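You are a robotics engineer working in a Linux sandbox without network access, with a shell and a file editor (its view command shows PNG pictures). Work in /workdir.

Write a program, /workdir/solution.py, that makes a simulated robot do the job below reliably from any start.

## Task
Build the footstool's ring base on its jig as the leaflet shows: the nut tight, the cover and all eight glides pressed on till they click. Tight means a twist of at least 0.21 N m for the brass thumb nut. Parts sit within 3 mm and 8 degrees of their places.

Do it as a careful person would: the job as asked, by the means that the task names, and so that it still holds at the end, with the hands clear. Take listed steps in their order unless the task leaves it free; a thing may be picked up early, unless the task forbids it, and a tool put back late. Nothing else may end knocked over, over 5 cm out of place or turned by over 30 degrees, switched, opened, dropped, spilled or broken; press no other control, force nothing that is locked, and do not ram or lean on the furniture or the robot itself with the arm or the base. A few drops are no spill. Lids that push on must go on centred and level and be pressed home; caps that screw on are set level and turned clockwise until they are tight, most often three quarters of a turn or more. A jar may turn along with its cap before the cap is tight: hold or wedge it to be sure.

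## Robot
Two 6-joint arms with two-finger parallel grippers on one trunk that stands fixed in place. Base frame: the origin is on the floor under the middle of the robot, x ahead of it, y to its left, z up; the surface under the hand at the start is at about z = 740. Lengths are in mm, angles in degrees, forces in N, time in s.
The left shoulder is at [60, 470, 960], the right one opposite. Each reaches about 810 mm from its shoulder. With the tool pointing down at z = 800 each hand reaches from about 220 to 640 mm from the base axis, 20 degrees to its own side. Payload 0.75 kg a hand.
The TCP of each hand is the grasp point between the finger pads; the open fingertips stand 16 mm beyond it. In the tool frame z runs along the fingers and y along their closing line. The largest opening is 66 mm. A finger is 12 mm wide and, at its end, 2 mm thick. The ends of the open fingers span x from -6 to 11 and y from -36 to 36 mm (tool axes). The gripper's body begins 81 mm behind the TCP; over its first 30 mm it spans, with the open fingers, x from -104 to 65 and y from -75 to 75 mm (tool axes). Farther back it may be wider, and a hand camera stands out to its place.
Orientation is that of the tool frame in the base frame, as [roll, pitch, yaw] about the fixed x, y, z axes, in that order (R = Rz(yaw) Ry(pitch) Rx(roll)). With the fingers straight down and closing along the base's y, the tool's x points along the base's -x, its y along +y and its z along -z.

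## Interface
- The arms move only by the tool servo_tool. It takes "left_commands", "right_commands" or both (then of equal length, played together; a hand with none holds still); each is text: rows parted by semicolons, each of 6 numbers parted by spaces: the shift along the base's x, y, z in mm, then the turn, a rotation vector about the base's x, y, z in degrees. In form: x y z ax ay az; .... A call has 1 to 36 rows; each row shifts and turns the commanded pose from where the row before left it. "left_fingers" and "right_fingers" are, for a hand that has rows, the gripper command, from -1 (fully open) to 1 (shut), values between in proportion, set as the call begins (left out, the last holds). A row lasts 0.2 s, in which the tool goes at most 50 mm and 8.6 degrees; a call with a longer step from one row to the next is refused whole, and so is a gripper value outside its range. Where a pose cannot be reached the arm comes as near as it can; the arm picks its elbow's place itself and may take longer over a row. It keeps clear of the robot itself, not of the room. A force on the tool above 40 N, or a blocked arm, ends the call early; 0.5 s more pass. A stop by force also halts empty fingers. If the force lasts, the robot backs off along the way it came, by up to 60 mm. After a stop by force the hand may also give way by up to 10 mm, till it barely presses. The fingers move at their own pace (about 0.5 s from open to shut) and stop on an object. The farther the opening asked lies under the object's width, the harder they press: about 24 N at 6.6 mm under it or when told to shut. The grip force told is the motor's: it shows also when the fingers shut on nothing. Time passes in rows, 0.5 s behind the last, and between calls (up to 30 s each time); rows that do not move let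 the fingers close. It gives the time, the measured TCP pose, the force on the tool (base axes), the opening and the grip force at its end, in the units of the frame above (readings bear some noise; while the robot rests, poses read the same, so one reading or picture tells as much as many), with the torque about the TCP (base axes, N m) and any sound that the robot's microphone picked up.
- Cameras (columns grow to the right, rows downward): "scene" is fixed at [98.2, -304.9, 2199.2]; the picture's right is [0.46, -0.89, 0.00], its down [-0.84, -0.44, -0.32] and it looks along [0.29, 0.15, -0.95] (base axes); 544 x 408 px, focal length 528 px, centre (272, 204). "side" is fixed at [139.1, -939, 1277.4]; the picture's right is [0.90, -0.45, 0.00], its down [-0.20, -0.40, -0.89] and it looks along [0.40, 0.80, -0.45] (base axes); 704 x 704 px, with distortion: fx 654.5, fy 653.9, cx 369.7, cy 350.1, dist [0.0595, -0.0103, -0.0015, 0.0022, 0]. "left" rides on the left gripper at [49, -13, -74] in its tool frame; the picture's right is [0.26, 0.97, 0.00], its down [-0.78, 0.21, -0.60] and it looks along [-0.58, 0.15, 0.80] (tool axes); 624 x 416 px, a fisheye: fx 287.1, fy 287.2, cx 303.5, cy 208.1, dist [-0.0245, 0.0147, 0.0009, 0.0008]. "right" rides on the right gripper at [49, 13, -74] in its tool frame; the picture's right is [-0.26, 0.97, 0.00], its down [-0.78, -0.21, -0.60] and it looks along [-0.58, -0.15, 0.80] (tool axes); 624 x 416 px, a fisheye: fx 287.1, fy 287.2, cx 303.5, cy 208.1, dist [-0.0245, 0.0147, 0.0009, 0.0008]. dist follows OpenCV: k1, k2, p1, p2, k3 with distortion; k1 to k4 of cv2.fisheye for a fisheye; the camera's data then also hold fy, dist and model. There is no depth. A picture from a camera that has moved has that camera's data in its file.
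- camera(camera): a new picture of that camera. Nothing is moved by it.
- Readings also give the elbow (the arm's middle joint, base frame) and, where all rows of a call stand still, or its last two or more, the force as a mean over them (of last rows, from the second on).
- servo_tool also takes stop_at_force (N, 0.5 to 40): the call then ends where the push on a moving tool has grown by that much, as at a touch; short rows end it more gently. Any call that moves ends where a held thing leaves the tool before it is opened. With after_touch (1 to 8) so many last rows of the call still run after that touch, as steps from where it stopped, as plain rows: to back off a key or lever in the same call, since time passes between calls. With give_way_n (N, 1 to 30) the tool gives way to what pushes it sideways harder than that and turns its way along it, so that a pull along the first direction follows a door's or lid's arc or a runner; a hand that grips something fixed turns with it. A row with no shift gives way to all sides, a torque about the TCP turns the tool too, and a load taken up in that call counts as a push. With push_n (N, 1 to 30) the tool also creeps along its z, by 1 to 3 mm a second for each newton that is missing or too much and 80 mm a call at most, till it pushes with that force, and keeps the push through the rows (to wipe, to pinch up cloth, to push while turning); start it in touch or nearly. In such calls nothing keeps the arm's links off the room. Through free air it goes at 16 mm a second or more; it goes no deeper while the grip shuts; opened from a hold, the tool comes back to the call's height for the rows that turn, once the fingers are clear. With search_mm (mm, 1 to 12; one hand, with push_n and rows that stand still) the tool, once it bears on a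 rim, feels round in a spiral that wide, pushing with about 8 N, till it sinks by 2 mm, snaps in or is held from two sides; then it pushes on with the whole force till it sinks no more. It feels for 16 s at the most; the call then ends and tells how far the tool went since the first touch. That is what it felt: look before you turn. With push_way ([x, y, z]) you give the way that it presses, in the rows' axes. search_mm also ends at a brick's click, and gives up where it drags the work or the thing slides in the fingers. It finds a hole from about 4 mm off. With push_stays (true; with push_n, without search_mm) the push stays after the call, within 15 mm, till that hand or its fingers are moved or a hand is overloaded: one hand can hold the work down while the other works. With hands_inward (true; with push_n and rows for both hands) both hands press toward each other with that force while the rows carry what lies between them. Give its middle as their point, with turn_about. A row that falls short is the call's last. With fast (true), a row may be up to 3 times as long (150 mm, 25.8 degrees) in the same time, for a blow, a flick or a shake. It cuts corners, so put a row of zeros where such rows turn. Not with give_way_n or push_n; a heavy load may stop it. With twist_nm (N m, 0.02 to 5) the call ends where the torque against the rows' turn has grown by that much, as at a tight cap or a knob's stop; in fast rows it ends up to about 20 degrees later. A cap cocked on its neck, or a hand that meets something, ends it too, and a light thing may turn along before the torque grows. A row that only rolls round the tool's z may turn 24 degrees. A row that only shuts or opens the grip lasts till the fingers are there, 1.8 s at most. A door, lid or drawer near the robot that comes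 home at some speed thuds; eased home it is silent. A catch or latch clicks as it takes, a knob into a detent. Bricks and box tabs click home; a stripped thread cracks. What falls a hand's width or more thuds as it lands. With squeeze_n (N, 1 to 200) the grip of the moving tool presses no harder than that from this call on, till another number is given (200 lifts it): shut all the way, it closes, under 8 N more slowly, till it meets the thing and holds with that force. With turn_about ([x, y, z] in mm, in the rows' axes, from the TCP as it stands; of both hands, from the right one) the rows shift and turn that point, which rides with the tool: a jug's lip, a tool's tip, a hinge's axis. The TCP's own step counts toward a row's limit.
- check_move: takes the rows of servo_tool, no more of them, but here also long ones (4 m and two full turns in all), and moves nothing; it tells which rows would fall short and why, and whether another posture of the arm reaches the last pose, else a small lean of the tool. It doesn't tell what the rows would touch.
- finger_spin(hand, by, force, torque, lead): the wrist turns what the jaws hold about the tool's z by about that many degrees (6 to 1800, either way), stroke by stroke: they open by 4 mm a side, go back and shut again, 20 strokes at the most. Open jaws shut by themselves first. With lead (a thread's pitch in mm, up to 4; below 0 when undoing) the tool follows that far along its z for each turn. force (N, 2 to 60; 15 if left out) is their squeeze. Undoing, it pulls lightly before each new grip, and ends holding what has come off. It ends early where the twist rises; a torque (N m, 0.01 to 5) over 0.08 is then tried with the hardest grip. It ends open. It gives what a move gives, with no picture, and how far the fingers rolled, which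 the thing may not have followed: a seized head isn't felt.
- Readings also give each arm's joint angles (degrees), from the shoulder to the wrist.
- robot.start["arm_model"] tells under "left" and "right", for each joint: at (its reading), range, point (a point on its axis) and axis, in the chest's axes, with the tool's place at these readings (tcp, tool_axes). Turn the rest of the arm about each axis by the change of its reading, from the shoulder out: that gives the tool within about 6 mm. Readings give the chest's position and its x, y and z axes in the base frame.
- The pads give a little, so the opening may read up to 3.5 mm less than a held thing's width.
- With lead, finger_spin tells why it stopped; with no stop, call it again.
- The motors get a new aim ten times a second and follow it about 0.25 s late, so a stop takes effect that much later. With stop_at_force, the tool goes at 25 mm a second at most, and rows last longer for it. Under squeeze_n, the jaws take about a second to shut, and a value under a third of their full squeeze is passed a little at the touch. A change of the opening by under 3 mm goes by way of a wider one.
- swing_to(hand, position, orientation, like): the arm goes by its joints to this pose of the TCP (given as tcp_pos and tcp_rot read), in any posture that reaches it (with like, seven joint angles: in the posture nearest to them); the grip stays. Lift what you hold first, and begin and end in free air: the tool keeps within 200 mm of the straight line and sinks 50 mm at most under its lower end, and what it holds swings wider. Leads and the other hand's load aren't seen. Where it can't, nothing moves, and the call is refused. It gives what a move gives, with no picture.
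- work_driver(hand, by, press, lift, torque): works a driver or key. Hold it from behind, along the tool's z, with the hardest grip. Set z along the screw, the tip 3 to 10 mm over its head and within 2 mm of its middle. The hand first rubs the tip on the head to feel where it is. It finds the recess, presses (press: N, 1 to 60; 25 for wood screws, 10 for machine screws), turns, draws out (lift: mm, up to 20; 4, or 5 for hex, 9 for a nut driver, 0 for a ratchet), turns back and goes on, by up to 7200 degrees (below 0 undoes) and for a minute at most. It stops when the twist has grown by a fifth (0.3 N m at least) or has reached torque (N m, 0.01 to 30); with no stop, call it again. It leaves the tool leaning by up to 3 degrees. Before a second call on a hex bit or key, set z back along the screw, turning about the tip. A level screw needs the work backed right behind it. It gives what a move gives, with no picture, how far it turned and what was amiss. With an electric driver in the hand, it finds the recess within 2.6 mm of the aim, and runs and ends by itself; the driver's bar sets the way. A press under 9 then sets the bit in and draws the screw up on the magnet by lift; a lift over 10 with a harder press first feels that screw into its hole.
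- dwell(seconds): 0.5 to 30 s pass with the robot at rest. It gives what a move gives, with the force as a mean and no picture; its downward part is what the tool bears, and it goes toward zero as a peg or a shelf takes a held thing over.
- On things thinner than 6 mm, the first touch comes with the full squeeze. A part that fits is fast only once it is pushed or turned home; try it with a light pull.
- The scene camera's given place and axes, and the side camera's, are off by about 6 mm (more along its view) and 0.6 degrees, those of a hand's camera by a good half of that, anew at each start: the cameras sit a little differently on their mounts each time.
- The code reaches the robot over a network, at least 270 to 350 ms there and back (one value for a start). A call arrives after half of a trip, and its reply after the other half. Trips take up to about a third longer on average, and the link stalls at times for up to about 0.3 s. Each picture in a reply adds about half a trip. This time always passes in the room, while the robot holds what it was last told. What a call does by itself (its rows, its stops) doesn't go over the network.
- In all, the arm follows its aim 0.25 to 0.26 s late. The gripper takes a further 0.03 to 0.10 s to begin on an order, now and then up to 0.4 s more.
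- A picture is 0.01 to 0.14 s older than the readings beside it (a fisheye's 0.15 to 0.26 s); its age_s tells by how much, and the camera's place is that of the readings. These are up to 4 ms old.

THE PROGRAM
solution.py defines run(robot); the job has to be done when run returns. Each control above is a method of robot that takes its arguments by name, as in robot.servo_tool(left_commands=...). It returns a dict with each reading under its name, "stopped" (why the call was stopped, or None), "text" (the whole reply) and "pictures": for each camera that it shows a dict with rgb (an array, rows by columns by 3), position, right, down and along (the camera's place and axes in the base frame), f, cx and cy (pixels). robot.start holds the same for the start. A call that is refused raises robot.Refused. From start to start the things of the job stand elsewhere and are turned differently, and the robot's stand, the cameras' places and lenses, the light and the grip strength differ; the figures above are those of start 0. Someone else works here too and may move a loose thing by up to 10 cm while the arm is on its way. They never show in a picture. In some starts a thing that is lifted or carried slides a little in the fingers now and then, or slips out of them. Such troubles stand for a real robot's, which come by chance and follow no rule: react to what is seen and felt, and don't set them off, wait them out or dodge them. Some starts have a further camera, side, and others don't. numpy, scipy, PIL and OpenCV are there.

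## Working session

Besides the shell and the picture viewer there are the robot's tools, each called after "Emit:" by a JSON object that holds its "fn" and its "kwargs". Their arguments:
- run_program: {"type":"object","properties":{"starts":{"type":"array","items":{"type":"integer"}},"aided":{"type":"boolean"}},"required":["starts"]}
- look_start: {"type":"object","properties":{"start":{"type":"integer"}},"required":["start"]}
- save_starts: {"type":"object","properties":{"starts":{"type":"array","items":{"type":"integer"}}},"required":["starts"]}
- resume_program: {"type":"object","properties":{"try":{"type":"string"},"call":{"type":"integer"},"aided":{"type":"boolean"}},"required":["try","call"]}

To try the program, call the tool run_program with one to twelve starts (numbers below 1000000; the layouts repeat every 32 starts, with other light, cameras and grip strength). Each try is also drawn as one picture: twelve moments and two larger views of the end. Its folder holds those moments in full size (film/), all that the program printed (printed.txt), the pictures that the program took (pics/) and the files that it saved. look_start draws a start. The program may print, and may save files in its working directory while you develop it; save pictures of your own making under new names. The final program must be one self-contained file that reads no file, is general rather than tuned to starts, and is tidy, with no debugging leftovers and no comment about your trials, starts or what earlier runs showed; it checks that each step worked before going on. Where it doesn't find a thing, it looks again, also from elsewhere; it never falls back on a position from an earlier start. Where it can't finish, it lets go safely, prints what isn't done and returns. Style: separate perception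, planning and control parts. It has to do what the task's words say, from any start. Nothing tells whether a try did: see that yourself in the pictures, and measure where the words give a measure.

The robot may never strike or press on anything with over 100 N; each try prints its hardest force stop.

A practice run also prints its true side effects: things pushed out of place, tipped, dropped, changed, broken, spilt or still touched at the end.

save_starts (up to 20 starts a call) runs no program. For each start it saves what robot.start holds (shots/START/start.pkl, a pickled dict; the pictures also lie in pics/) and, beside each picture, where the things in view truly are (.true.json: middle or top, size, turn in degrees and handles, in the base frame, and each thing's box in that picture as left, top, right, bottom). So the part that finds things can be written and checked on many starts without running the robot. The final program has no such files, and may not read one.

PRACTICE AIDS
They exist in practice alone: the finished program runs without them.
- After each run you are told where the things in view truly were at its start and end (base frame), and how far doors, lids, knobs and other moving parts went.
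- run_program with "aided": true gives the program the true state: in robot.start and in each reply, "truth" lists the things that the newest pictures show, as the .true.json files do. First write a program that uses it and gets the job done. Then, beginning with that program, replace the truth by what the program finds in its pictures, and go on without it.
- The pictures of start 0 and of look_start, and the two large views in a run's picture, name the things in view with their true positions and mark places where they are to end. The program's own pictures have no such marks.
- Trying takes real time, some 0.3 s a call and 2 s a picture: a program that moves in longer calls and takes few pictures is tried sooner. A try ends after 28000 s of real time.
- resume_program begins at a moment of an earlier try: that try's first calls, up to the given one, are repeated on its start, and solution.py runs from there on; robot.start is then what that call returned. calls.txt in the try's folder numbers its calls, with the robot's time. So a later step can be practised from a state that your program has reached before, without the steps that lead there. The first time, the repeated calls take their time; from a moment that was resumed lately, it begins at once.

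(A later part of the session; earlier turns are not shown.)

View /workdir/v/a.png

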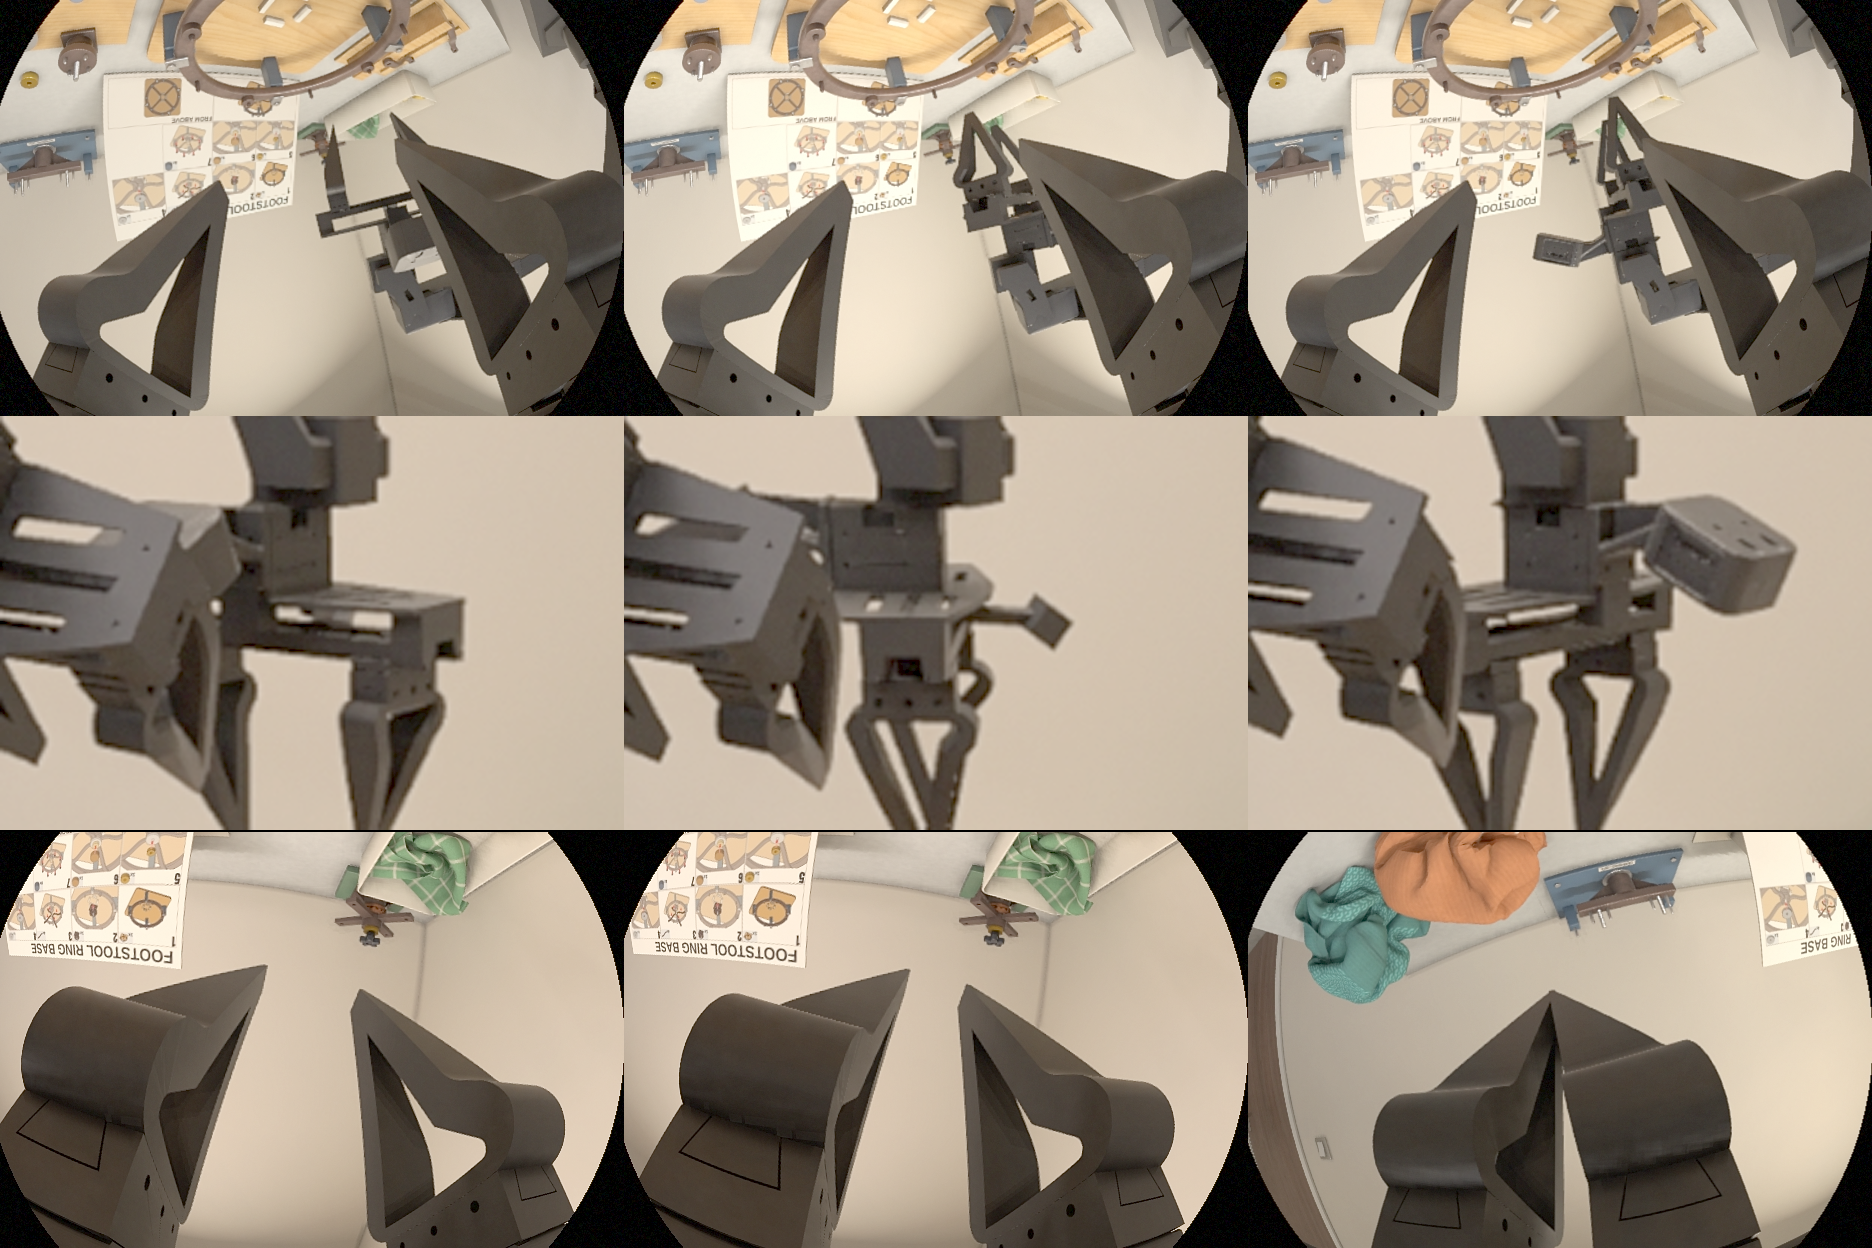

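```bash
cd /workdir; ls; cat devlib.py; cat src/a_geometry.py
```

```text
__pycache__
ba.py
devlib.py
mont.py
mt.py
pics
runs
shots
solution.py
src
start0
t.py
tr.py
v
vis.py
import numpy as np, time, pickle, os, sys
from scipy.spatial.transform import Rotation as Rot
DOWN=np.array([[-1,0,0],[0,1,0],[0,0,-1.]])
def Rv(v): return Rot.from_rotvec(np.asarray(v,float),degrees=True).as_matrix()
def ori(yaw=0,pitch=0,roll=0):
    "pitch>0: fingers point forward"
    return Rv([0,0,yaw])@Rv([0,-pitch,0])@Rv([roll,0,0])@DOWN
class Dev:
    def __init__(s,robot):
        s.r=robot; s.last=robot.start; s.log=[]; s.cmd={h:s.pose(h) for h in('left','right')}
    def pose(s,h):
        return np.array(s.last[h+'_tcp_pos']),Rot.from_euler('xyz',s.last[h+'_tcp_rot'],degrees=True).as_matrix()
    def rows(s,h,rows,**k):
        for i in range(0,len(rows),36):
            txt=';'.join(' '.join('%.3f'%v for v in r) for r in rows[i:i+36])
            s.last=s.r.servo_tool(**{h+'_commands':txt},**k)
            p,R=s.cmd[h]
            for r in rows[i:i+36]:
                p=p+np.array(r[:3]);R=Rv(r[3:])@R
            s.cmd[h]=(p,R)
            s.log.append(('move',h,s.cmd[h],{a:b for a,b in s.last.items() if a!='pictures'}))
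            if s.last['stopped']: print('STOP',s.last['stopped']);break
        return s.last
    def go(s,h,p,R=None,f=None,v=40,rest=1,**k):
        p0,R0=s.cmd[h]
        if R is None:R=R0
        d=np.array(p,float)-p0; w=Rot.from_matrix(R@R0.T).as_rotvec(degrees=True)
        n=int(max(1,np.ceil(np.linalg.norm(d)/v),np.ceil(np.linalg.norm(w)/8)))
        if f is not None:k[h+'_fingers']=f
        return s.rows(h,[np.r_[d,w]/n]*n+[np.zeros(6)]*rest,**k)
    def err(s,h,tag=''):
        p,R=s.pose(h);p0,R0=s.cmd[h]
        print(tag,h,'cmd',np.round(p0,1),'err',np.round(p-p0,1),np.round(Rot.from_matrix(R@R0.T).as_rotvec(degrees=True),1),'F',s.last[h+'_contact_force'],'w',s.last[h+'_width'],'q',s.last[h+'_joint angles'])
    def pic(s,c,tag=''):
        r=s.r.camera(camera=c)
        s.log.append(('pic',c,tag,r['pictures'][c],{a:b for a,b in s.last.items() if a not in('pictures','truth')},r.get('truth')))
        return r['pictures'][c]
    def save(s): pickle.dump(s.log,open('log.pkl','wb'))

SG={'right':1,'left':-1}
def Rz(a):
    c,s=np.cos(np.radians(a)),np.sin(np.radians(a));return np.array([[c,-s,0],[s,c,0],[0,0,1]])
def Ry(a):
    c,s=np.cos(np.radians(a)),np.sin(np.radians(a));return np.array([[c,0,s],[0,1,0],[-s,0,c]])
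def fk(h,q):
    s=SG[h];S=np.array([60,-470*s,960.]);R1=Rz(s*q[0])
    E=S+R1@Ry(q[1])@[60,0,300];R3=R1@Ry(q[1]+q[2]);W=E+300*R3[:,2]
    R=R3@Rz(s*q[3])@Ry(q[4])@Rz(s*q[5]);return W+200*R[:,2],R
def ik(h,p,R):
    s=SG[h];S=np.array([60,-470*s,960.]);W=np.asarray(p)-200*R[:,2]-S
    ph=np.degrees(np.arctan2(W[1],W[0]));r=np.hypot(W[0],W[1]);D=np.linalg.norm(W);L=np.hypot(60,300);o=np.degrees(np.arctan2(60,300))
    c=(D*D-L*L-300**2)/(2*L*300)
    if c>1:return None
    b=np.arccos(c);q2=np.degrees(np.arctan2(r,W[2])-np.arctan2(300*np.sin(b),L+300*np.cos(b)))-o;q3=np.degrees(b)+o
    M=(Rz(ph)@Ry(q2+q3)).T@R
    sg=1 if M[0,2]>=0 else -1
    q5=sg*np.degrees(np.arccos(np.clip(M[2,2],-1,1)));q4=np.degrees(np.arctan2(sg*M[1,2],sg*M[0,2]));q6=np.degrees(np.arctan2(sg*M[2,1],-sg*M[2,0]))
    return np.array([s*ph,q2,q3,s*q4,q5,s*q6])
def az(h,p): return np.degrees(np.arctan2(p[1]+470*SG[h],p[0]-60))
def rad(h,p,tilt=0,spin=0,dy=0): return ori(az(h,p)+dy,tilt)@Rz(spin)
def ok(q): return q is not None and q[1]<68 and q[2]>22 and abs(q[5])<172 and -100<q[4]<122
def q6(r,h): q=r[h+'_joint angles'];return np.array(q[:2]+q[3:])
def jgo(d,h,p,R,rest=2,f=None):
    q1=ik(h,p,R)
    if not ok(q1): print('unreachable',p,q1);return False
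    q0=ik(h,*d.cmd[h])
    for n in range(1,200):
        P=[fk(h,q0+(q1-q0)*t) for t in np.linspace(0,1,n+1)]
        rows=[np.r_[b[0]-a[0],Rot.from_matrix(b[1]@a[1].T).as_rotvec(degrees=True)] for a,b in zip(P,P[1:])]
        if max(np.linalg.norm(r[:3]) for r in rows)<40 and max(np.linalg.norm(r[3:]) for r in rows)<8.3:break
    d.rows(h,rows+[np.zeros(6)]*rest,**({} if f is None else {h+'_fingers':f}))
    print(h,np.round(p),'q',np.round(q1,1),'dq',np.round(q6(d.last,h)-q1,1),'dir',np.sign(np.round(q1-q0)).astype(int))
    return True
import os

os.environ.setdefault("OPENBLAS_NUM_THREADS", "1")

import itertools
from dataclasses import dataclass, field

import cv2
import numpy as np
from scipy.optimize import least_squares
from scipy.spatial import ConvexHull
from scipy.spatial.transform import Rotation

# ======================================================================================
# Geometry. Poses are 4 x 4 matrices; lengths are in mm and angles in degrees.
# ======================================================================================

EX, EY, UP = np.eye(3)


def vec(*values):
    return np.array(values, float)


def norm(v):
    return np.linalg.norm(v, axis=-1)


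def unit(v):
    return v / np.maximum(norm(v), 1e-12)[..., None]


def sind(angle):
    return np.sin(np.radians(angle))


def cosd(angle):
    return np.cos(np.radians(angle))


def heading(v):
    return np.degrees(np.arctan2(v[1], v[0]))


def level(angle):
    """The level unit vector with this heading."""
    return vec(cosd(angle), sind(angle), 0)


def wrap(angle, period=360):
    return (angle + period / 2) % period - period / 2


def angle_between(a, b):
    return np.degrees(np.arccos(np.clip(unit(a) @ unit(b), -1, 1)))


def rot(turn):
    """The rotation matrix of a rotation vector."""
    return cv2.Rodrigues(np.radians(np.asarray(turn, float)))[0]


def turn_of(rotation):
    """The rotation vector of a rotation matrix."""
    return Rotation.from_matrix(rotation[:3, :3]).as_rotvec(degrees=True)


def pose(position=(0, 0, 0), rotation=np.eye(3)):
    result = np.eye(4)
    result[:3, :3], result[:3, 3] = rotation, position
    return result


def inverse(frame):
    return pose(-frame[:3, :3].T @ frame[:3, 3], frame[:3, :3].T)


def apply(frame, points):
    return np.asarray(points, float) @ frame[:3, :3].T + frame[:3, 3]


def shifted(frame, shift):
    return pose(frame[:3, 3] + shift, frame[:3, :3])


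def nudged(frame, step):
    """The frame shifted by step[:3] and turned about its own origin by step[3:]."""
    return pose(frame[:3, 3] + step[:3], rot(step[3:]) @ frame[:3, :3])


def step_between(start, end):
    """The step with which nudged() takes one frame to the other."""
    return np.r_[end[:3, 3] - start[:3, 3], turn_of(end[:3, :3] @ start[:3, :3].T)]


def turned_about(frame, point, turn):
    return pose(point, rot(turn)) @ pose(-np.asarray(point)) @ frame


def tilt_of(frame):
    return angle_between(frame[:3, 2], UP)


def turn_onto(a, b):
    """The least turn that takes direction a to direction b."""
    axis = np.cross(a, b)
    if norm(axis) < 1e-9:
        axis = np.cross(a, EX if abs(unit(a)[0]) < 0.9 else EY)
    return unit(axis) * angle_between(a, b)


class Mesh:
    """Closed triangle surfaces, with what it takes to tell their outline from any eye."""

    CREASE = 38

    def __init__(self, *shells):
        starts = np.cumsum([0] + [len(points) for points, _ in shells])
        self.points = np.vstack([points for points, _ in shells])
        faces = np.vstack([shell[1] + start for shell, start in zip(shells, starts)])
        a, b, c = self.points[faces.T]
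        normals = np.cross(b - a, c - a)
        real = norm(normals) > 1e-7
        self.faces, self.normals = faces[real], unit(normals[real])
        sides = np.sort(np.vstack([self.faces[:, k] for k in ([0, 1], [1, 2], [2, 0])]), 1)
        order = np.lexsort(sides.T)
        twin = np.flatnonzero((sides[order[1:]] == sides[order[:-1]]).all(1))
        self.edges = sides[order[twin]]
        self.edge_faces = np.c_[order[twin], order[twin + 1]] % len(self.faces)
        first, second = self.normals[self.edge_faces.T]
        self.sharp = (first * second).sum(1) < cosd(self.CREASE)
        self.edge_shell = np.searchsorted(starts, self.edges[:, 0], "right") - 1

    def facing(self, eye):
        return ((eye - self.points[self.faces[:, 0]]) * self.normals).sum(1) > 0

    def outline(self, eye, spacing):
        """Samples, `spacing` radians apart, of the rims and creases that face the eye.

        Returns their edges, their shares along these edges, and which are on a rim."""
        first, second = self.facing(eye)[self.edge_faces.T]
        edges = np.flatnonzero((first != second) | (first & second & self.sharp))
        a, b = self.points[self.edges[edges].T]
        lengths = norm(unit(a - eye) - unit(b - eye))
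        ends = np.cumsum(lengths)
        along = np.arange(spacing / 2, ends[-1], spacing)
        which = np.searchsorted(ends, along)
        shares = 1 - (ends[which] - along) / lengths[which]
        return edges[which], 0.1 + 0.8 * shares, (first != second)[edges[which]]

    def depth(self, eye, rays):
        """How far each unit ray from the eye goes until it meets the surface."""
        front = self.facing(eye)
        a, b, c = self.points[self.faces[front].T] - eye
        rays32 = rays.astype(np.float32)
        inside = np.ones((len(rays), len(a)), bool)
        for p, q in ((a, b), (b, c), (c, a)):
            inside &= rays32 @ np.cross(p, q).T.astype(np.float32) <= 0
        ray, face = np.nonzero(inside)
        normals = self.normals[front][face]
        reach = (normals * a[face]).sum(1) / np.minimum((normals * rays[ray]).sum(1), -1e-9)
        nearest = np.full(len(rays), np.inf)
        np.minimum.at(nearest, ray, reach)
        return nearest


def skin(loops):
    """The surface through loops of points, each running anticlockwise round the way on."""
    count, size = loops.shape[:2]
    i, j = np.mgrid[:count - 1, :size]
    a, b = i * size + j, i * size + (j + 1) % size
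    faces = np.r_[np.stack([a, b, b + size], -1), np.stack([a, b + size, a + size], -1)]
    return loops.reshape(-1, 3), faces.reshape(-1, 3)


def lathe(profile, sides=32, at=(0, 0, 0)):
    """The surface of revolution of (radius, height) pairs that go up its outer side."""
    circle = np.array([level(a) for a in np.arange(sides) * 360 / sides])
    return skin(np.array([radius * circle + height * UP + at for radius, height in profile]))


def hull(points):
    points = np.array(points, float)
    solid = ConvexHull(points)
    a, b, c = points[solid.simplices.T]
    inward = (np.cross(b - a, c - a) * solid.equations[:, :3]).sum(1) < 0
    return points, np.where(inward[:, None], solid.simplices[:, ::-1], solid.simplices)


def box(xs, ys, zs):
    return hull(list(itertools.product(xs, ys, zs)))


def fourfold(shell, start=0):
    """Four copies of a shell, a quarter turn apart."""
    return [(shell[0] @ rot(UP * (start + 90 * k)).T, shell[1]) for k in range(4)]
```

```bash
cd /workdir; cat ba.py; cat vis.py; cat mt.py; cat tr.py; cat solution.py
```

```text
from vis import *
from scipy.interpolate import CubicSpline
def chan(p,kind):
    if not hasattr(p,'ch'):p.ch={}
    if kind not in p.ch:
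        L=np.log(p.img+20)
        p.ch[kind]={'dark':L[...,0]*.7+L[...,1]*.3,'blue':L[...,0]-L[...,2],'wood':L[...,2]-L[...,0],'any':L.mean(2)}[kind].copy()
    return p.ch[kind]
def measure(p,uv,n,rim,kind,R):
    t=np.arange(-R-1,R+1.01,.5);X=(uv[:,None]+t[None,:,None]*n[:,None]).astype(np.float32)
    pr=cv2.remap(chan(p,kind),X[...,0],X[...,1],cv2.INTER_CUBIC);g=pr[:,2:]-pr[:,:-2]
    c=cv2.remap(p.img,X[...,0],X[...,1],cv2.INTER_CUBIC);gc=norm(c[:,2:]-c[:,:-2])/(norm(c.mean(1))[:,None]+30)
    if R>3.5: g=np.where(rim[:,None],g if kind!='any' else gc,0)
    else: g=np.where(rim[:,None]&(g<0)&(kind!='any'),0,gc)
    t=t[1:-1];ok=cv2.remap(p.free,X[:,1:-1,0],X[:,1:-1,1],cv2.INTER_NEAREST)>0
    g=g*ok
    pk=np.zeros_like(g,bool);pk[:,1:-1]=(g[:,1:-1]>g[:,:-2])&(g[:,1:-1]>=g[:,2:])&ok[:,:-2]&ok[:,2:]
    sc=np.sqrt(np.maximum(g,0))*pk*np.exp(-.5*(t/R)**2);k=np.clip(sc.argmax(1),1,len(t)-2);i=np.arange(len(g))
    a,b,c=g[i,k-1],g[i,k],g[i,k+1]
    off=t[k]+.25*np.clip((a-c)/np.minimum(a-2*b+c,-1e-9),-1,1)
    w=np.clip(b/.06,0,1)*(b>.02)*(sc.max(1)>0)*ok[:,len(t)//2]
    return off,w
class Obj:
    def __init__(s,name,fn,par,T,kind,free=(),dof=(),only=None,sp=.012):
        s.name=name;s.fn=fn;s.par=par;s.T=T;s.kind=kind;s.free=list(free);s.dof=list(dof);s.only=only;s.sp=sp;s.mesh=fn(**par)
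def obs(p,o,R,objs=()):
    if o.only is not None and p.i not in o.only:return None
    M=inverse(p.T)@o.T;eye=inverse(M)[:3,3]
    e,sh,rim,X,D=samples(o.mesh,eye,o.sp)
    C=apply(M,X);uv=p.proj(C);k=(uv[:,0]>3)&(uv[:,0]<p.rgb.shape[1]-4)&(uv[:,1]>3)&(uv[:,1]<p.rgb.shape[0]-4)&(C[:,2]>5)
    k[k]=p.free[uv[k,1].astype(int),uv[k,0].astype(int)]>0
    for q in objs:
        if q is not o and k.any() and getattr(q,'occ',0):
            N=inverse(q.T)@o.T;ey=apply(N,eye);Y=apply(N,X[k])-ey
            k[k]=q.mesh.depth(ey,unit(Y))>norm(Y)-1.5
    if k.sum()<5:return None
    e,sh,rim,X,D,C,uv=[a[k] for a in(e,sh,rim,X,D,C,uv)]
    out=o.mesh.normals[o.mesh.edge_faces[e]].sum(1);N=unit(np.cross(D,X-eye));N*=np.sign((N*out).sum(1)+1e-9)[:,None]
    tg=unit(p.proj(apply(M,X+.1*D))-uv);n=np.c_[tg[:,1],-tg[:,0]];n*=np.sign(((p.proj(apply(M,X+.1*N))-uv)*n).sum(1))[:,None]
    if o.kind!='wood' and getattr(o,'foot',None) is not None: rim=rim|(X[:,2]<o.foot+.01)
    off,w=measure(p,uv,n,rim,o.kind,R)
    G=np.stack([((p.proj(C+.01*a)-uv)*n).sum(1)/.01 for a in np.eye(3)],1)@p.T[:3,:3].T
    return dict(e=e,sh=sh,rim=rim,W=apply(o.T,X),uv=uv,n=n,off=off,w=w,G=G)
def solve(P,objs,Rs,shape=True,prior=(6,3),verbose=True,camfree=True):
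    names=[]
    if shape:
        for o in objs:
            names+=[(id(o.par),f) for f in o.free if (id(o.par),f) not in names]+[(id(o),d) for d in o.dof]
    names+=[('bias','left'),('bias','right')]
    ns=len(names);N=ns+6*len(P)
    for R in Rs:
        H=np.eye(N)*.3;g=np.zeros(N);H[ns-2,ns-2]=H[ns-1,ns-1]=5 if R<3.5 else 1e6
        dP={}
        if shape:
            for o in objs:
                for f in o.free: dP[id(o),f]=(o.fn(**{**o.par,f:o.par[f]+.01}).points-o.mesh.points)/.01
        tot={}
        for j,p in enumerate(P):
            ci=list(range(ns+6*j,ns+6*j+6));W=1/np.repeat(prior,3)**2 if camfree else np.full(6,1e9)
            H[ci,ci]+=W
            if camfree:g[ci]+=W*step_between(p.T,getattr(p,'prior',p.read))
            p.n=0;p.ss=0
            for o in objs:
                m=obs(p,o,R,objs)
                if m is None:continue
                G=m['G'];cols=[-G,-np.radians(np.cross(m['W']-p.T[:3,3],G))];ix=list(ci)
                if shape:
                    Jo=np.c_[G,np.radians(np.cross(m['W']-o.T[:3,3],G))]
                    for d in o.dof:cols.append(Jo[:,d:d+1]);ix.append(names.index((id(o),d)))
                    for f in o.free:
                        a,b=dP[id(o),f][o.mesh.edges[m['e']].T];v=(a+(b-a)*m['sh'][:,None])@o.T[:3,:3].T
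                        cols.append((v*G).sum(1)[:,None]);ix.append(names.index((id(o.par),f)))
                off=m['off']
                if o.kind=='dark' and p.cam in BIAS:
                    cols.append(m['rim'][:,None]*1.);ix.append(names.index(('bias',p.cam)));off=off-m['rim']*BIAS[p.cam]
                J=np.hstack(cols);s=max(R/5,.4);w=m['w']/(1+(off/s)**2)/s**2*.3
                H[np.ix_(ix,ix)]+=J.T@(J*w[:,None]);g[ix]+=J.T@(w*off)
                k=m['w']>.5;tot.setdefault(o.name,[]).append(np.abs(off[k]));p.n+=(np.abs(off[k])<.7).sum();p.ss+=len(off)
        x=np.linalg.solve(H,g)
        for j,p in enumerate(P):p.T=nudged(p.T,x[ns+6*j:ns+6*j+6]);p.H=H[ns+6*j:ns+6*j+6,ns+6*j:ns+6*j+6]
        BIAS['left']+=x[ns-2];BIAS['right']+=x[ns-1]
        if shape:
            done=set()
            for o in objs:
                for f in o.free:
                    if (id(o.par),f) not in done:o.par[f]+=x[names.index((id(o.par),f))];done.add((id(o.par),f))
                st=np.zeros(6)
                for d in o.dof:st[d]=x[names.index((id(o),d))]
                o.T=nudged(o.T,st)
            for o in objs:o.mesh=o.fn(**o.par)
    if verbose:
        print({k:round(float(np.median(np.concatenate(v))),2) for k,v in tot.items() if len(np.concatenate(v))},{k:round(v,2) for k,v in BIAS.items()})
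        if shape:
            for o in objs:
                if o.free or o.dof:print(o.name,np.round(o.T[:3,3],1),np.round(turn_of(o.T),1),', '.join(f'{k}={v:.2f}' for k,v in o.par.items() if k in o.free))
BIAS={'left':0.,'right':0.}
def draw(p,objs,box=(0,0,624,416),k=1,gamma=1):
    pts=[]
    for o in objs:
        m=obs(p,o,2,objs)
        if m: good=(np.abs(m['off'])<.8)&(m['w']>0);pts+=[(m['uv'][good],(0,255,0)),(m['uv'][~good],(255,0,255))]
    return zoom(p.rgb,*box,k,pts,gamma)
def masks(P):
    for i,p in enumerate(P):p.i=i;p.free=np.ones(p.rgb.shape[:2],np.uint8)
    for c in('left','right'):
        Q=[p for p in P if p.cam==c]
        if not Q:continue
        m=np.percentile([p.rgb[...,0] for p in Q],65,axis=0)>85
        m=cv2.erode(cv2.morphologyEx(m.astype(np.uint8),cv2.MORPH_CLOSE,np.ones((5,5))),np.ones((7,7)))
        for p in Q:p.free=m
def ring(ro,ri,z0,z1,c,rp,pr,ph,pt,br,bh,top=853):
    a=np.radians([0,30,60,90]);prof=[]
    for k,(r,z) in enumerate(((ro-c,z0+c),(ro-c,z1-c),(ri+c,z1-c),(ri+c,z0+c))):
        prof+=[(r+c*np.cos(t+(k-1)*np.pi/2),z+c*np.sin(t+(k-1)*np.pi/2)) for t in a]
    return Mesh(lathe(prof+prof[:1],96),*fourfold(lathe([(0,z1),(pr,z1),(pr,ph),(pt,top),(0,top)],16,(rp,0,0)),45),
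       *fourfold(lathe([(0,z1),(br,z1),(br,bh),(pr,bh),(pr,ph),(pt,top),(0,top)],24,(rp,0,0))))
def nest(a,b,l,z0,z1,zc,ac):
    return Mesh(*fourfold(hull([(x,y,z) for y in(-l,l) for x,z in((a,z0),(b,z0),(b,z1),(ac,z1),(a,zc))])))
def plate(h,z1,r):
    return Mesh(hull([(sx*(h-r+r*cosd(a)),sy*(h-r+r*sind(a)),z) for sx in(-1,1) for sy in(-1,1) for a in range(0,91,15) for z in(740,z1)]))
def posts(a,b,w,z0,z1,ang): return Mesh(*fourfold(box((a,b),(-w,w),(z0,z1)),ang))
def clips(a,b,w,z0,z1,ang): return Mesh(*fourfold(box((a,b),(-w,w),(z0,z1)),ang))
def tray(x0,x1,y0,y1,z1): return Mesh(box((x0,x1),(y0,y1),(740,z1)))
def puck(r,h,c,r0=None):
    return Mesh(lathe([(0,0),(r if r0 is None else r0,0)]+[(r-c+c*cosd(a),h-c+c*sind(a)) for a in(0,30,60,90)]+[(0,h)],48))
def washer(r,h,ri,c=.01): return Mesh(lathe([(ri,0),(r-c,0),(r,c),(r,h-c),(r-c,h),(ri,h),(ri,0)],48))
def hub(b,bh,nr,f0,f1,fr,pd,pr,ph,pt,ptop,sr,top):
    return Mesh(box((-b,b),(-b,b),(0,bh)),lathe([(nr,bh),(nr,f0),(fr,f0),(fr,f1),(0,f1)],48),*fourfold(lathe([(pr,f1),(pr,ph),(pt,ptop),(0,ptop)],12,(pd,0,0)),45))
def stud(f1,sr,top,**k): return Mesh(lathe([(0,f1),(sr,f1),(sr,top),(0,top)],16))
def leg(L,r0,h0,i0,r1,z1,h1,i1,c,**k):
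    u=np.linspace(0,1,7);s=np.linspace(0,1,25);x=np.linspace(6,L-6,25)
    sp=CubicSpline(u,[k[f'z_{i}'] for i in range(7)]);z=sp(s);T=unit(np.c_[np.full(25,L-12.),0*s,sp(s,1)]);Nn=np.cross(T,EY)
    u4=np.linspace(0,1,5);w=CubicSpline(u4,[k[f'w{i}'] for i in range(5)])(s);t=CubicSpline(u4,[k[f't{i}'] for i in range(5)])(s)
    loops=[]
    for j in range(25):
        lp=[]
        for q,(sy,sz) in enumerate(((1,1),(-1,1),(-1,-1),(1,-1))):
            for a in(0,30,60,90): lp.append(vec(x[j],0,z[j])+EY*(sy*(w[j]-c)+c*cosd(a+90*q))+Nn[j]*(sz*(t[j]-c)+c*sind(a+90*q)))
        loops.append(lp)
    return Mesh(skin(np.array(loops)),lathe([(i0,0),(r0,0),(r0,h0),(i0,h0),(i0,0)],32),lathe([(i1,z1),(r1,z1),(r1,h1),(i1,h1),(i1,z1)],32,(L,0,0)))
def rack(x0,x1,y0,y1,z1,bx0,bx1,a0,a1,az,b0,b1,bz): return Mesh(box((x0,x1),(y0,y1),(740,z1)),box((bx0,bx1),(a0,a1),(z1,az)),box((bx0,bx1),(b0,b1),(z1,bz)))
def tpose(t,c,sgn=1):
    R=rot(UP*t['yaw'])@rot(EY*t['tilt']*sgn);return pose(t['centre']-R@c,R)
from devlib import q6,fk,ik,SG,Rz,Ry
def chain(h,q):
    s=SG[h];S=np.array([60,-470*s,960.]);R1=Rz(s*q[0])
    E=S+R1@Ry(q[1])@[60,0,300];R3=R1@Ry(q[1]+q[2]);W=E+300*R3[:,2];R4=R3@Rz(s*q[3]);R=R4@Ry(q[4])@Rz(s*q[5])
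    return np.array([S,S,E,W,W,W]),np.array([s*UP,R1[:,1],R1[:,1],s*R3[:,2],R4[:,1],s*R[:,2]]),pose(W+200*R[:,2],R)
def grav(h,q):
    pts,ax,T=chain(h,q);S,_,E,W=pts[:4]
    ms=[((S+E)/2+.15*(E-S),.8,1),(E+.55*(W-E),.75,2),(W+70*T[:3,2],.7,4),(apply(T,(-60,0,-110)),.15,5)]
    return np.array([sum(ax[j]@np.cross(c-pts[j],[0,0,-9.81*m]) for c,m,k in ms if k>=j) for j in range(6)])/1000
def basis(p,extra=()):
    h=p.cam;q=q6(p.r,h);pts,ax,T=chain(h,q);c=p.read[:3,3]
    J=np.r_[np.radians(np.cross(ax,c-pts)).T,ax.T];R=T[:3,:3];g=grav(h,q)
    B=[J,np.kron(np.eye(2),R)];sg=[2.]*6+[2.]*3+[.3]*3
    if 'g' in extra:B.append((J*g)[:,[1,2,4]]);sg+=[.3,.5,1]
    if 'b' in extra:B.append(J*p.dir);sg+=[.3]*6
    if 's' in extra:B.append((J*np.tanh(g/.05))[:,3:]);sg+=[.3]*3
    if 'l' in extra:
        B.append(np.r_[np.array([unit(pts[2]-pts[1]),unit(pts[3]-pts[2])]).T,np.zeros((3,2))]);sg+=[1.5]*2
    if 'w' in extra:
        B.append(np.r_[np.c_[np.eye(3),np.radians(np.cross(np.eye(3),c-pts[0])).T],np.c_[np.zeros((3,3)),np.eye(3)]]);sg+=[1.5]*3+[.3]*3
    return np.hstack(B),np.array(sg)
def kfit(Q,extra=(),s=(.5,.15)):
    W=1/np.repeat(s,3);A=np.vstack([basis(p,extra)[0]*W[:,None] for p in Q]);sg=basis(Q[0],extra)[1]
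    y=np.concatenate([step_between(p.read,p.T)*W for p in Q]);x=np.linalg.solve(A.T@A+np.diag(1/sg**2),A.T@y)
    return x,(y-A@x).reshape(-1,6)/W
def dirs(run,P,b=.15):
    st={};k=0
    for e in pickle.load(open(f'/workdir/runs/{run}/log.pkl','rb')):
        if e[0]=='move':
            for h in SG:
                q=q6(e[3],h);st[h]=np.clip(st.get(h,q),q-b,q+b)
        elif e[0]=='pic':
            if e[1] in SG:P[k].dir=(q6(P[k].r,e[1])-st[e[1]])/b
            k+=1
import sys,pickle
sys.path.insert(0,'/workdir')
exec(open('/workdir/src/a_geometry.py').read())
from mt import mont
class Pic:
    def __init__(s,p):
        s.rgb=p['rgb'];s.f=np.array([p['f'],p.get('fy',p['f'])]);s.c=np.array([p['cx'],p['cy']]);s.dist=np.array(p.get('dist',[0]*5),float);s.model=p.get('model')
        R=np.array([p['right'],p['down'],p['along']]).T;u,_,vt=np.linalg.svd(R)
        s.read=pose(p['position'],u@vt);s.T=s.read.copy()
        s.img=cv2.GaussianBlur(s.rgb.astype(np.float32),(0,0),.6)
    def proj(s,P):
        P=np.atleast_2d(P)
        if s.model=='fisheye':
            r=np.hypot(P[:,0],P[:,1])+1e-12;t=np.arctan2(r,P[:,2]);k=s.dist
            return P[:,:2]*(t*(1+k[0]*t**2+k[1]*t**4+k[2]*t**6+k[3]*t**8)/r)[:,None]*s.f+s.c
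        return cv2.projectPoints(P,np.zeros(3),np.zeros(3),np.array([[s.f[0],0,s.c[0]],[0,s.f[1],s.c[1]],[0,0,1]]),s.dist)[0][:,0]
    def px(s,P): return s.proj(apply(inverse(s.T),P))
    def rays(s,uv):
        uv=np.atleast_2d(np.array(uv,float))
        if s.model=='fisheye':
            m=(uv-s.c)/s.f;d=norm(m)+1e-12;t=d.copy();k=s.dist
            for _ in range(8):t=d/(1+k[0]*t**2+k[1]*t**4+k[2]*t**6+k[3]*t**8)
            return np.c_[m*(np.sin(t)/d)[:,None],np.cos(t)]
        m=cv2.undistortPoints(uv[:,None],np.array([[s.f[0],0,s.c[0]],[0,s.f[1],s.c[1]],[0,0,1]]),s.dist)[:,0]
        return unit(np.c_[m,np.ones(len(m))])
    def onz(s,uv,z):
        d=s.rays(uv)@s.T[:3,:3].T;return s.T[:3,3]+d*((z-s.T[2,3])/d[:,2])[:,None]
def load(run):
    out=[]
    for e in pickle.load(open(f'/workdir/runs/{run}/log.pkl','rb')):
        if e[0]=='pic':
            p=Pic(e[3]);p.cam=e[1];p.r=e[4];p.truth=e[5];p.tag=e[2];out.append(p)
    return out
def zoom(rgb,x0,y0,x1,y1,k,pts=(),gamma=1,grid=0):
    im=cv2.resize(rgb[y0:y1,x0:x1],None,fx=k,fy=k,interpolation=cv2.INTER_CUBIC)
    im=(255*(im/255.)**gamma).astype(np.uint8)
    if grid:
        for x in range(-(-x0//grid)*grid,x1,grid):
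            cv2.putText(im,str(x),(int((x-x0+.5)*k)-12,10),0,.35,(0,255,255),1)
            for y in range(-(-y0//grid)*grid,y1,grid):
                cv2.drawMarker(im,(int((x-x0+.5)*k),int((y-y0+.5)*k)),(0,255,255),0,4)
                if x<x0+grid:cv2.putText(im,str(y),(0,int((y-y0+.5)*k)+3),0,.35,(0,255,255),1)
    for uv,col in pts:
        for u in (np.atleast_2d(uv)-[x0,y0]+.5)*k-.5:
            if np.all(np.abs(u)<5000):cv2.circle(im,tuple(np.round(u*8).astype(int)),8,col,-1,cv2.LINE_AA,3)
    return im
def samples(mesh,eye,sp):
    e,sh,rim=mesh.outline(eye,sp)
    a,b=mesh.points[mesh.edges[e].T];P=a+(b-a)*sh[:,None]
    d=norm(P-eye);vis=mesh.depth(eye,(P-eye)/d[:,None])>d-.7
    return e[vis],sh[vis],rim[vis],P[vis],unit(b-a)[vis]
import sys,glob,numpy as np,cv2
from PIL import Image
def mont(ims,out,cols=3,labels=None):
    h=max(i.shape[0] for i in ims);w=max(i.shape[1] for i in ims)
    rows=(len(ims)+cols-1)//cols
    M=np.zeros((rows*h,cols*w,3),np.uint8)
    for k,i in enumerate(ims):
        if i.ndim==2:i=np.dstack([i]*3)
        r,c=divmod(k,cols);M[r*h:r*h+i.shape[0],c*w:c*w+i.shape[1]]=i
        if labels: cv2.putText(M,str(labels[k]),(c*w+3,r*h+14),0,.5,(0,255,0),1,cv2.LINE_AA)
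    Image.fromarray(M).save(out)
if __name__=='__main__':
    fs=sys.argv[3:]
    mont([np.array(Image.open(f).convert('RGB')) for f in fs],sys.argv[1],int(sys.argv[2]),[f.split('/')[-1] for f in fs])
import json,glob,collections
allt=collections.defaultdict(list)
for i in range(32):
    seen={}
    for f in glob.glob(f'shots/{i}/pics/*.true.json'):
        for t in json.load(open(f))['things']:
            seen[(t['name'],tuple(t['centre']))]=t
    for t in seen.values(): allt[t['name']].append((i,t))
    print(i, len(seen), end='; ')
print()
for n,l in allt.items():
    print(n, set(tuple(t['size']) for i,t in l), set(k for i,t in l for k in t))
    last=-1
    for i,t in l:
        if i!=last: print('\n ',i,end=': ') if n in('stool leg','ring glide') else print(' |',i,end=': ')
        last=i
        c=t['centre']
        if n=='ring glide': print(f"({c[0]:.0f},{c[1]:.0f},{c[2]:.0f}) t{t['tilt']}",end=' ')
        else: print(f"({c[0]:.0f},{c[1]:.0f},{c[2]:.0f}) y{t['yaw']:.0f} t{t['tilt']}",end=' ')
    print()
import sys,os
sys.path.insert(0,'/workdir')
from devlib import *
def qgo(d,h,q,rest=0):
    p,R=fk(h,q);p0,R0=d.cmd[h]
    d.rows(h,[np.r_[p-p0,Rot.from_matrix(R@R0.T).as_rotvec(degrees=True)]]+[np.zeros(6)]*rest)
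def short(r,h): return '; '.join(l for l in r['text'].split('\n') if not l.startswith(({'left':'right','right':'left'}[h],'chest',h+'_elbow',h+' joints')))
def run(robot):
    d=Dev(robot)
    t0=time.time()
    jgo(d,'right',[380,-250,900],rad('right',[380,-250]))
    jgo(d,'left',[450,90,930],rad('left',[450,90]))
    for h in('left','right'):
        q0=ik(h,*d.cmd[h]);d.log.append(('tag','ramp'))
        for a in list(np.arange(.4,3.3,.4))+list(np.arange(2.8,-2.1,-.4))+list(np.arange(-1.6,2.1,.4)):
            qgo(d,h,q0+a*np.array([1,1,-1,1,1,1]),3)
        for i in range(2):
            d.last=robot.dwell(seconds=3);d.log.append(('move',h,d.cmd[h],d.last))
        d.log.append(('tag','end'))
    for h in('left','right'):
        p=[520,-430*SG[h],1060]
        jgo(d,h,p,ori(0,55))
        for f in(-1,-.5,0,.4,.75,1,-1):
            d.rows(h,[np.zeros(6)]*2,**{h+'_fingers':f});print(f,d.last[h+'_width'],d.last[h+'_finger_force']);d.pic(h,'fing')
    # view the left gripper
    for s in(0,90,-90):
        jgo(d,'left',[420,90,980],ori(-45)@Rz(s+90 if s<90 else 150))
        if s==0:jgo(d,'right',[300,-90,1060],ori(50,55))
        d.pic('right','grip');d.pic('side','grip')
    jgo(d,'right',[400,-250,900],rad('right',[400,-250]),f=1)
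    h='right';p=[420,-220,800]
    jgo(d,h,p,rad(h,p));d.pic(h,'press')
    for i in range(14):
        d.go(h,d.cmd[h][0]-[0,0,5],rest=3);d.err(h,'press')
        if i in(5,9,13):d.pic(h,'press')
    jgo(d,h,[420,-220,785],rad(h,p));d.err(h)
    r=d.rows(h,[[0,0,-4,0,0,0]]*12,stop_at_force=6);print(short(r,h));d.err(h)
    r=d.rows(h,[[0,0,0,0,0,0]]*3);print(short(r,h))
    r=d.rows(h,[[0,0,20,0,0,0]]+[[0]*6]*3);print(short(r,h))
    r=d.rows(h,[[0,0,0,0,0,0]]*20,push_n=10);print(short(r,h))
    r=d.rows(h,[[0,0,0,0,0,0]]*3);print(short(r,h))
    r=d.rows(h,[[0,0,0,0,0,0]]*10,push_n=10,search_mm=3);print(short(r,h))
    r=d.rows(h,[[0,0,40,0,0,0]]*3);print(short(r,h))
    h='left';p=[420,74,900]
    jgo(d,h,p,ori(-45),f=1);jgo(d,h,[362,120,900],ori(-45));jgo(d,h,[362,120,828],ori(-45))
    for i in range(12):
        d.go(h,d.cmd[h][0]+[-4,1.5,0],rest=3);d.err(h,'jig')
        if d.last['stopped']:break
    d.pic('scene');d.pic(h)
    d.rows(h,[[30,-10,0,0,0,0],[0,0,40,0,0,0],[0,0,40,0,0,0]])
    d.save();print(time.time()-t0)
    print('.'*1600)
```

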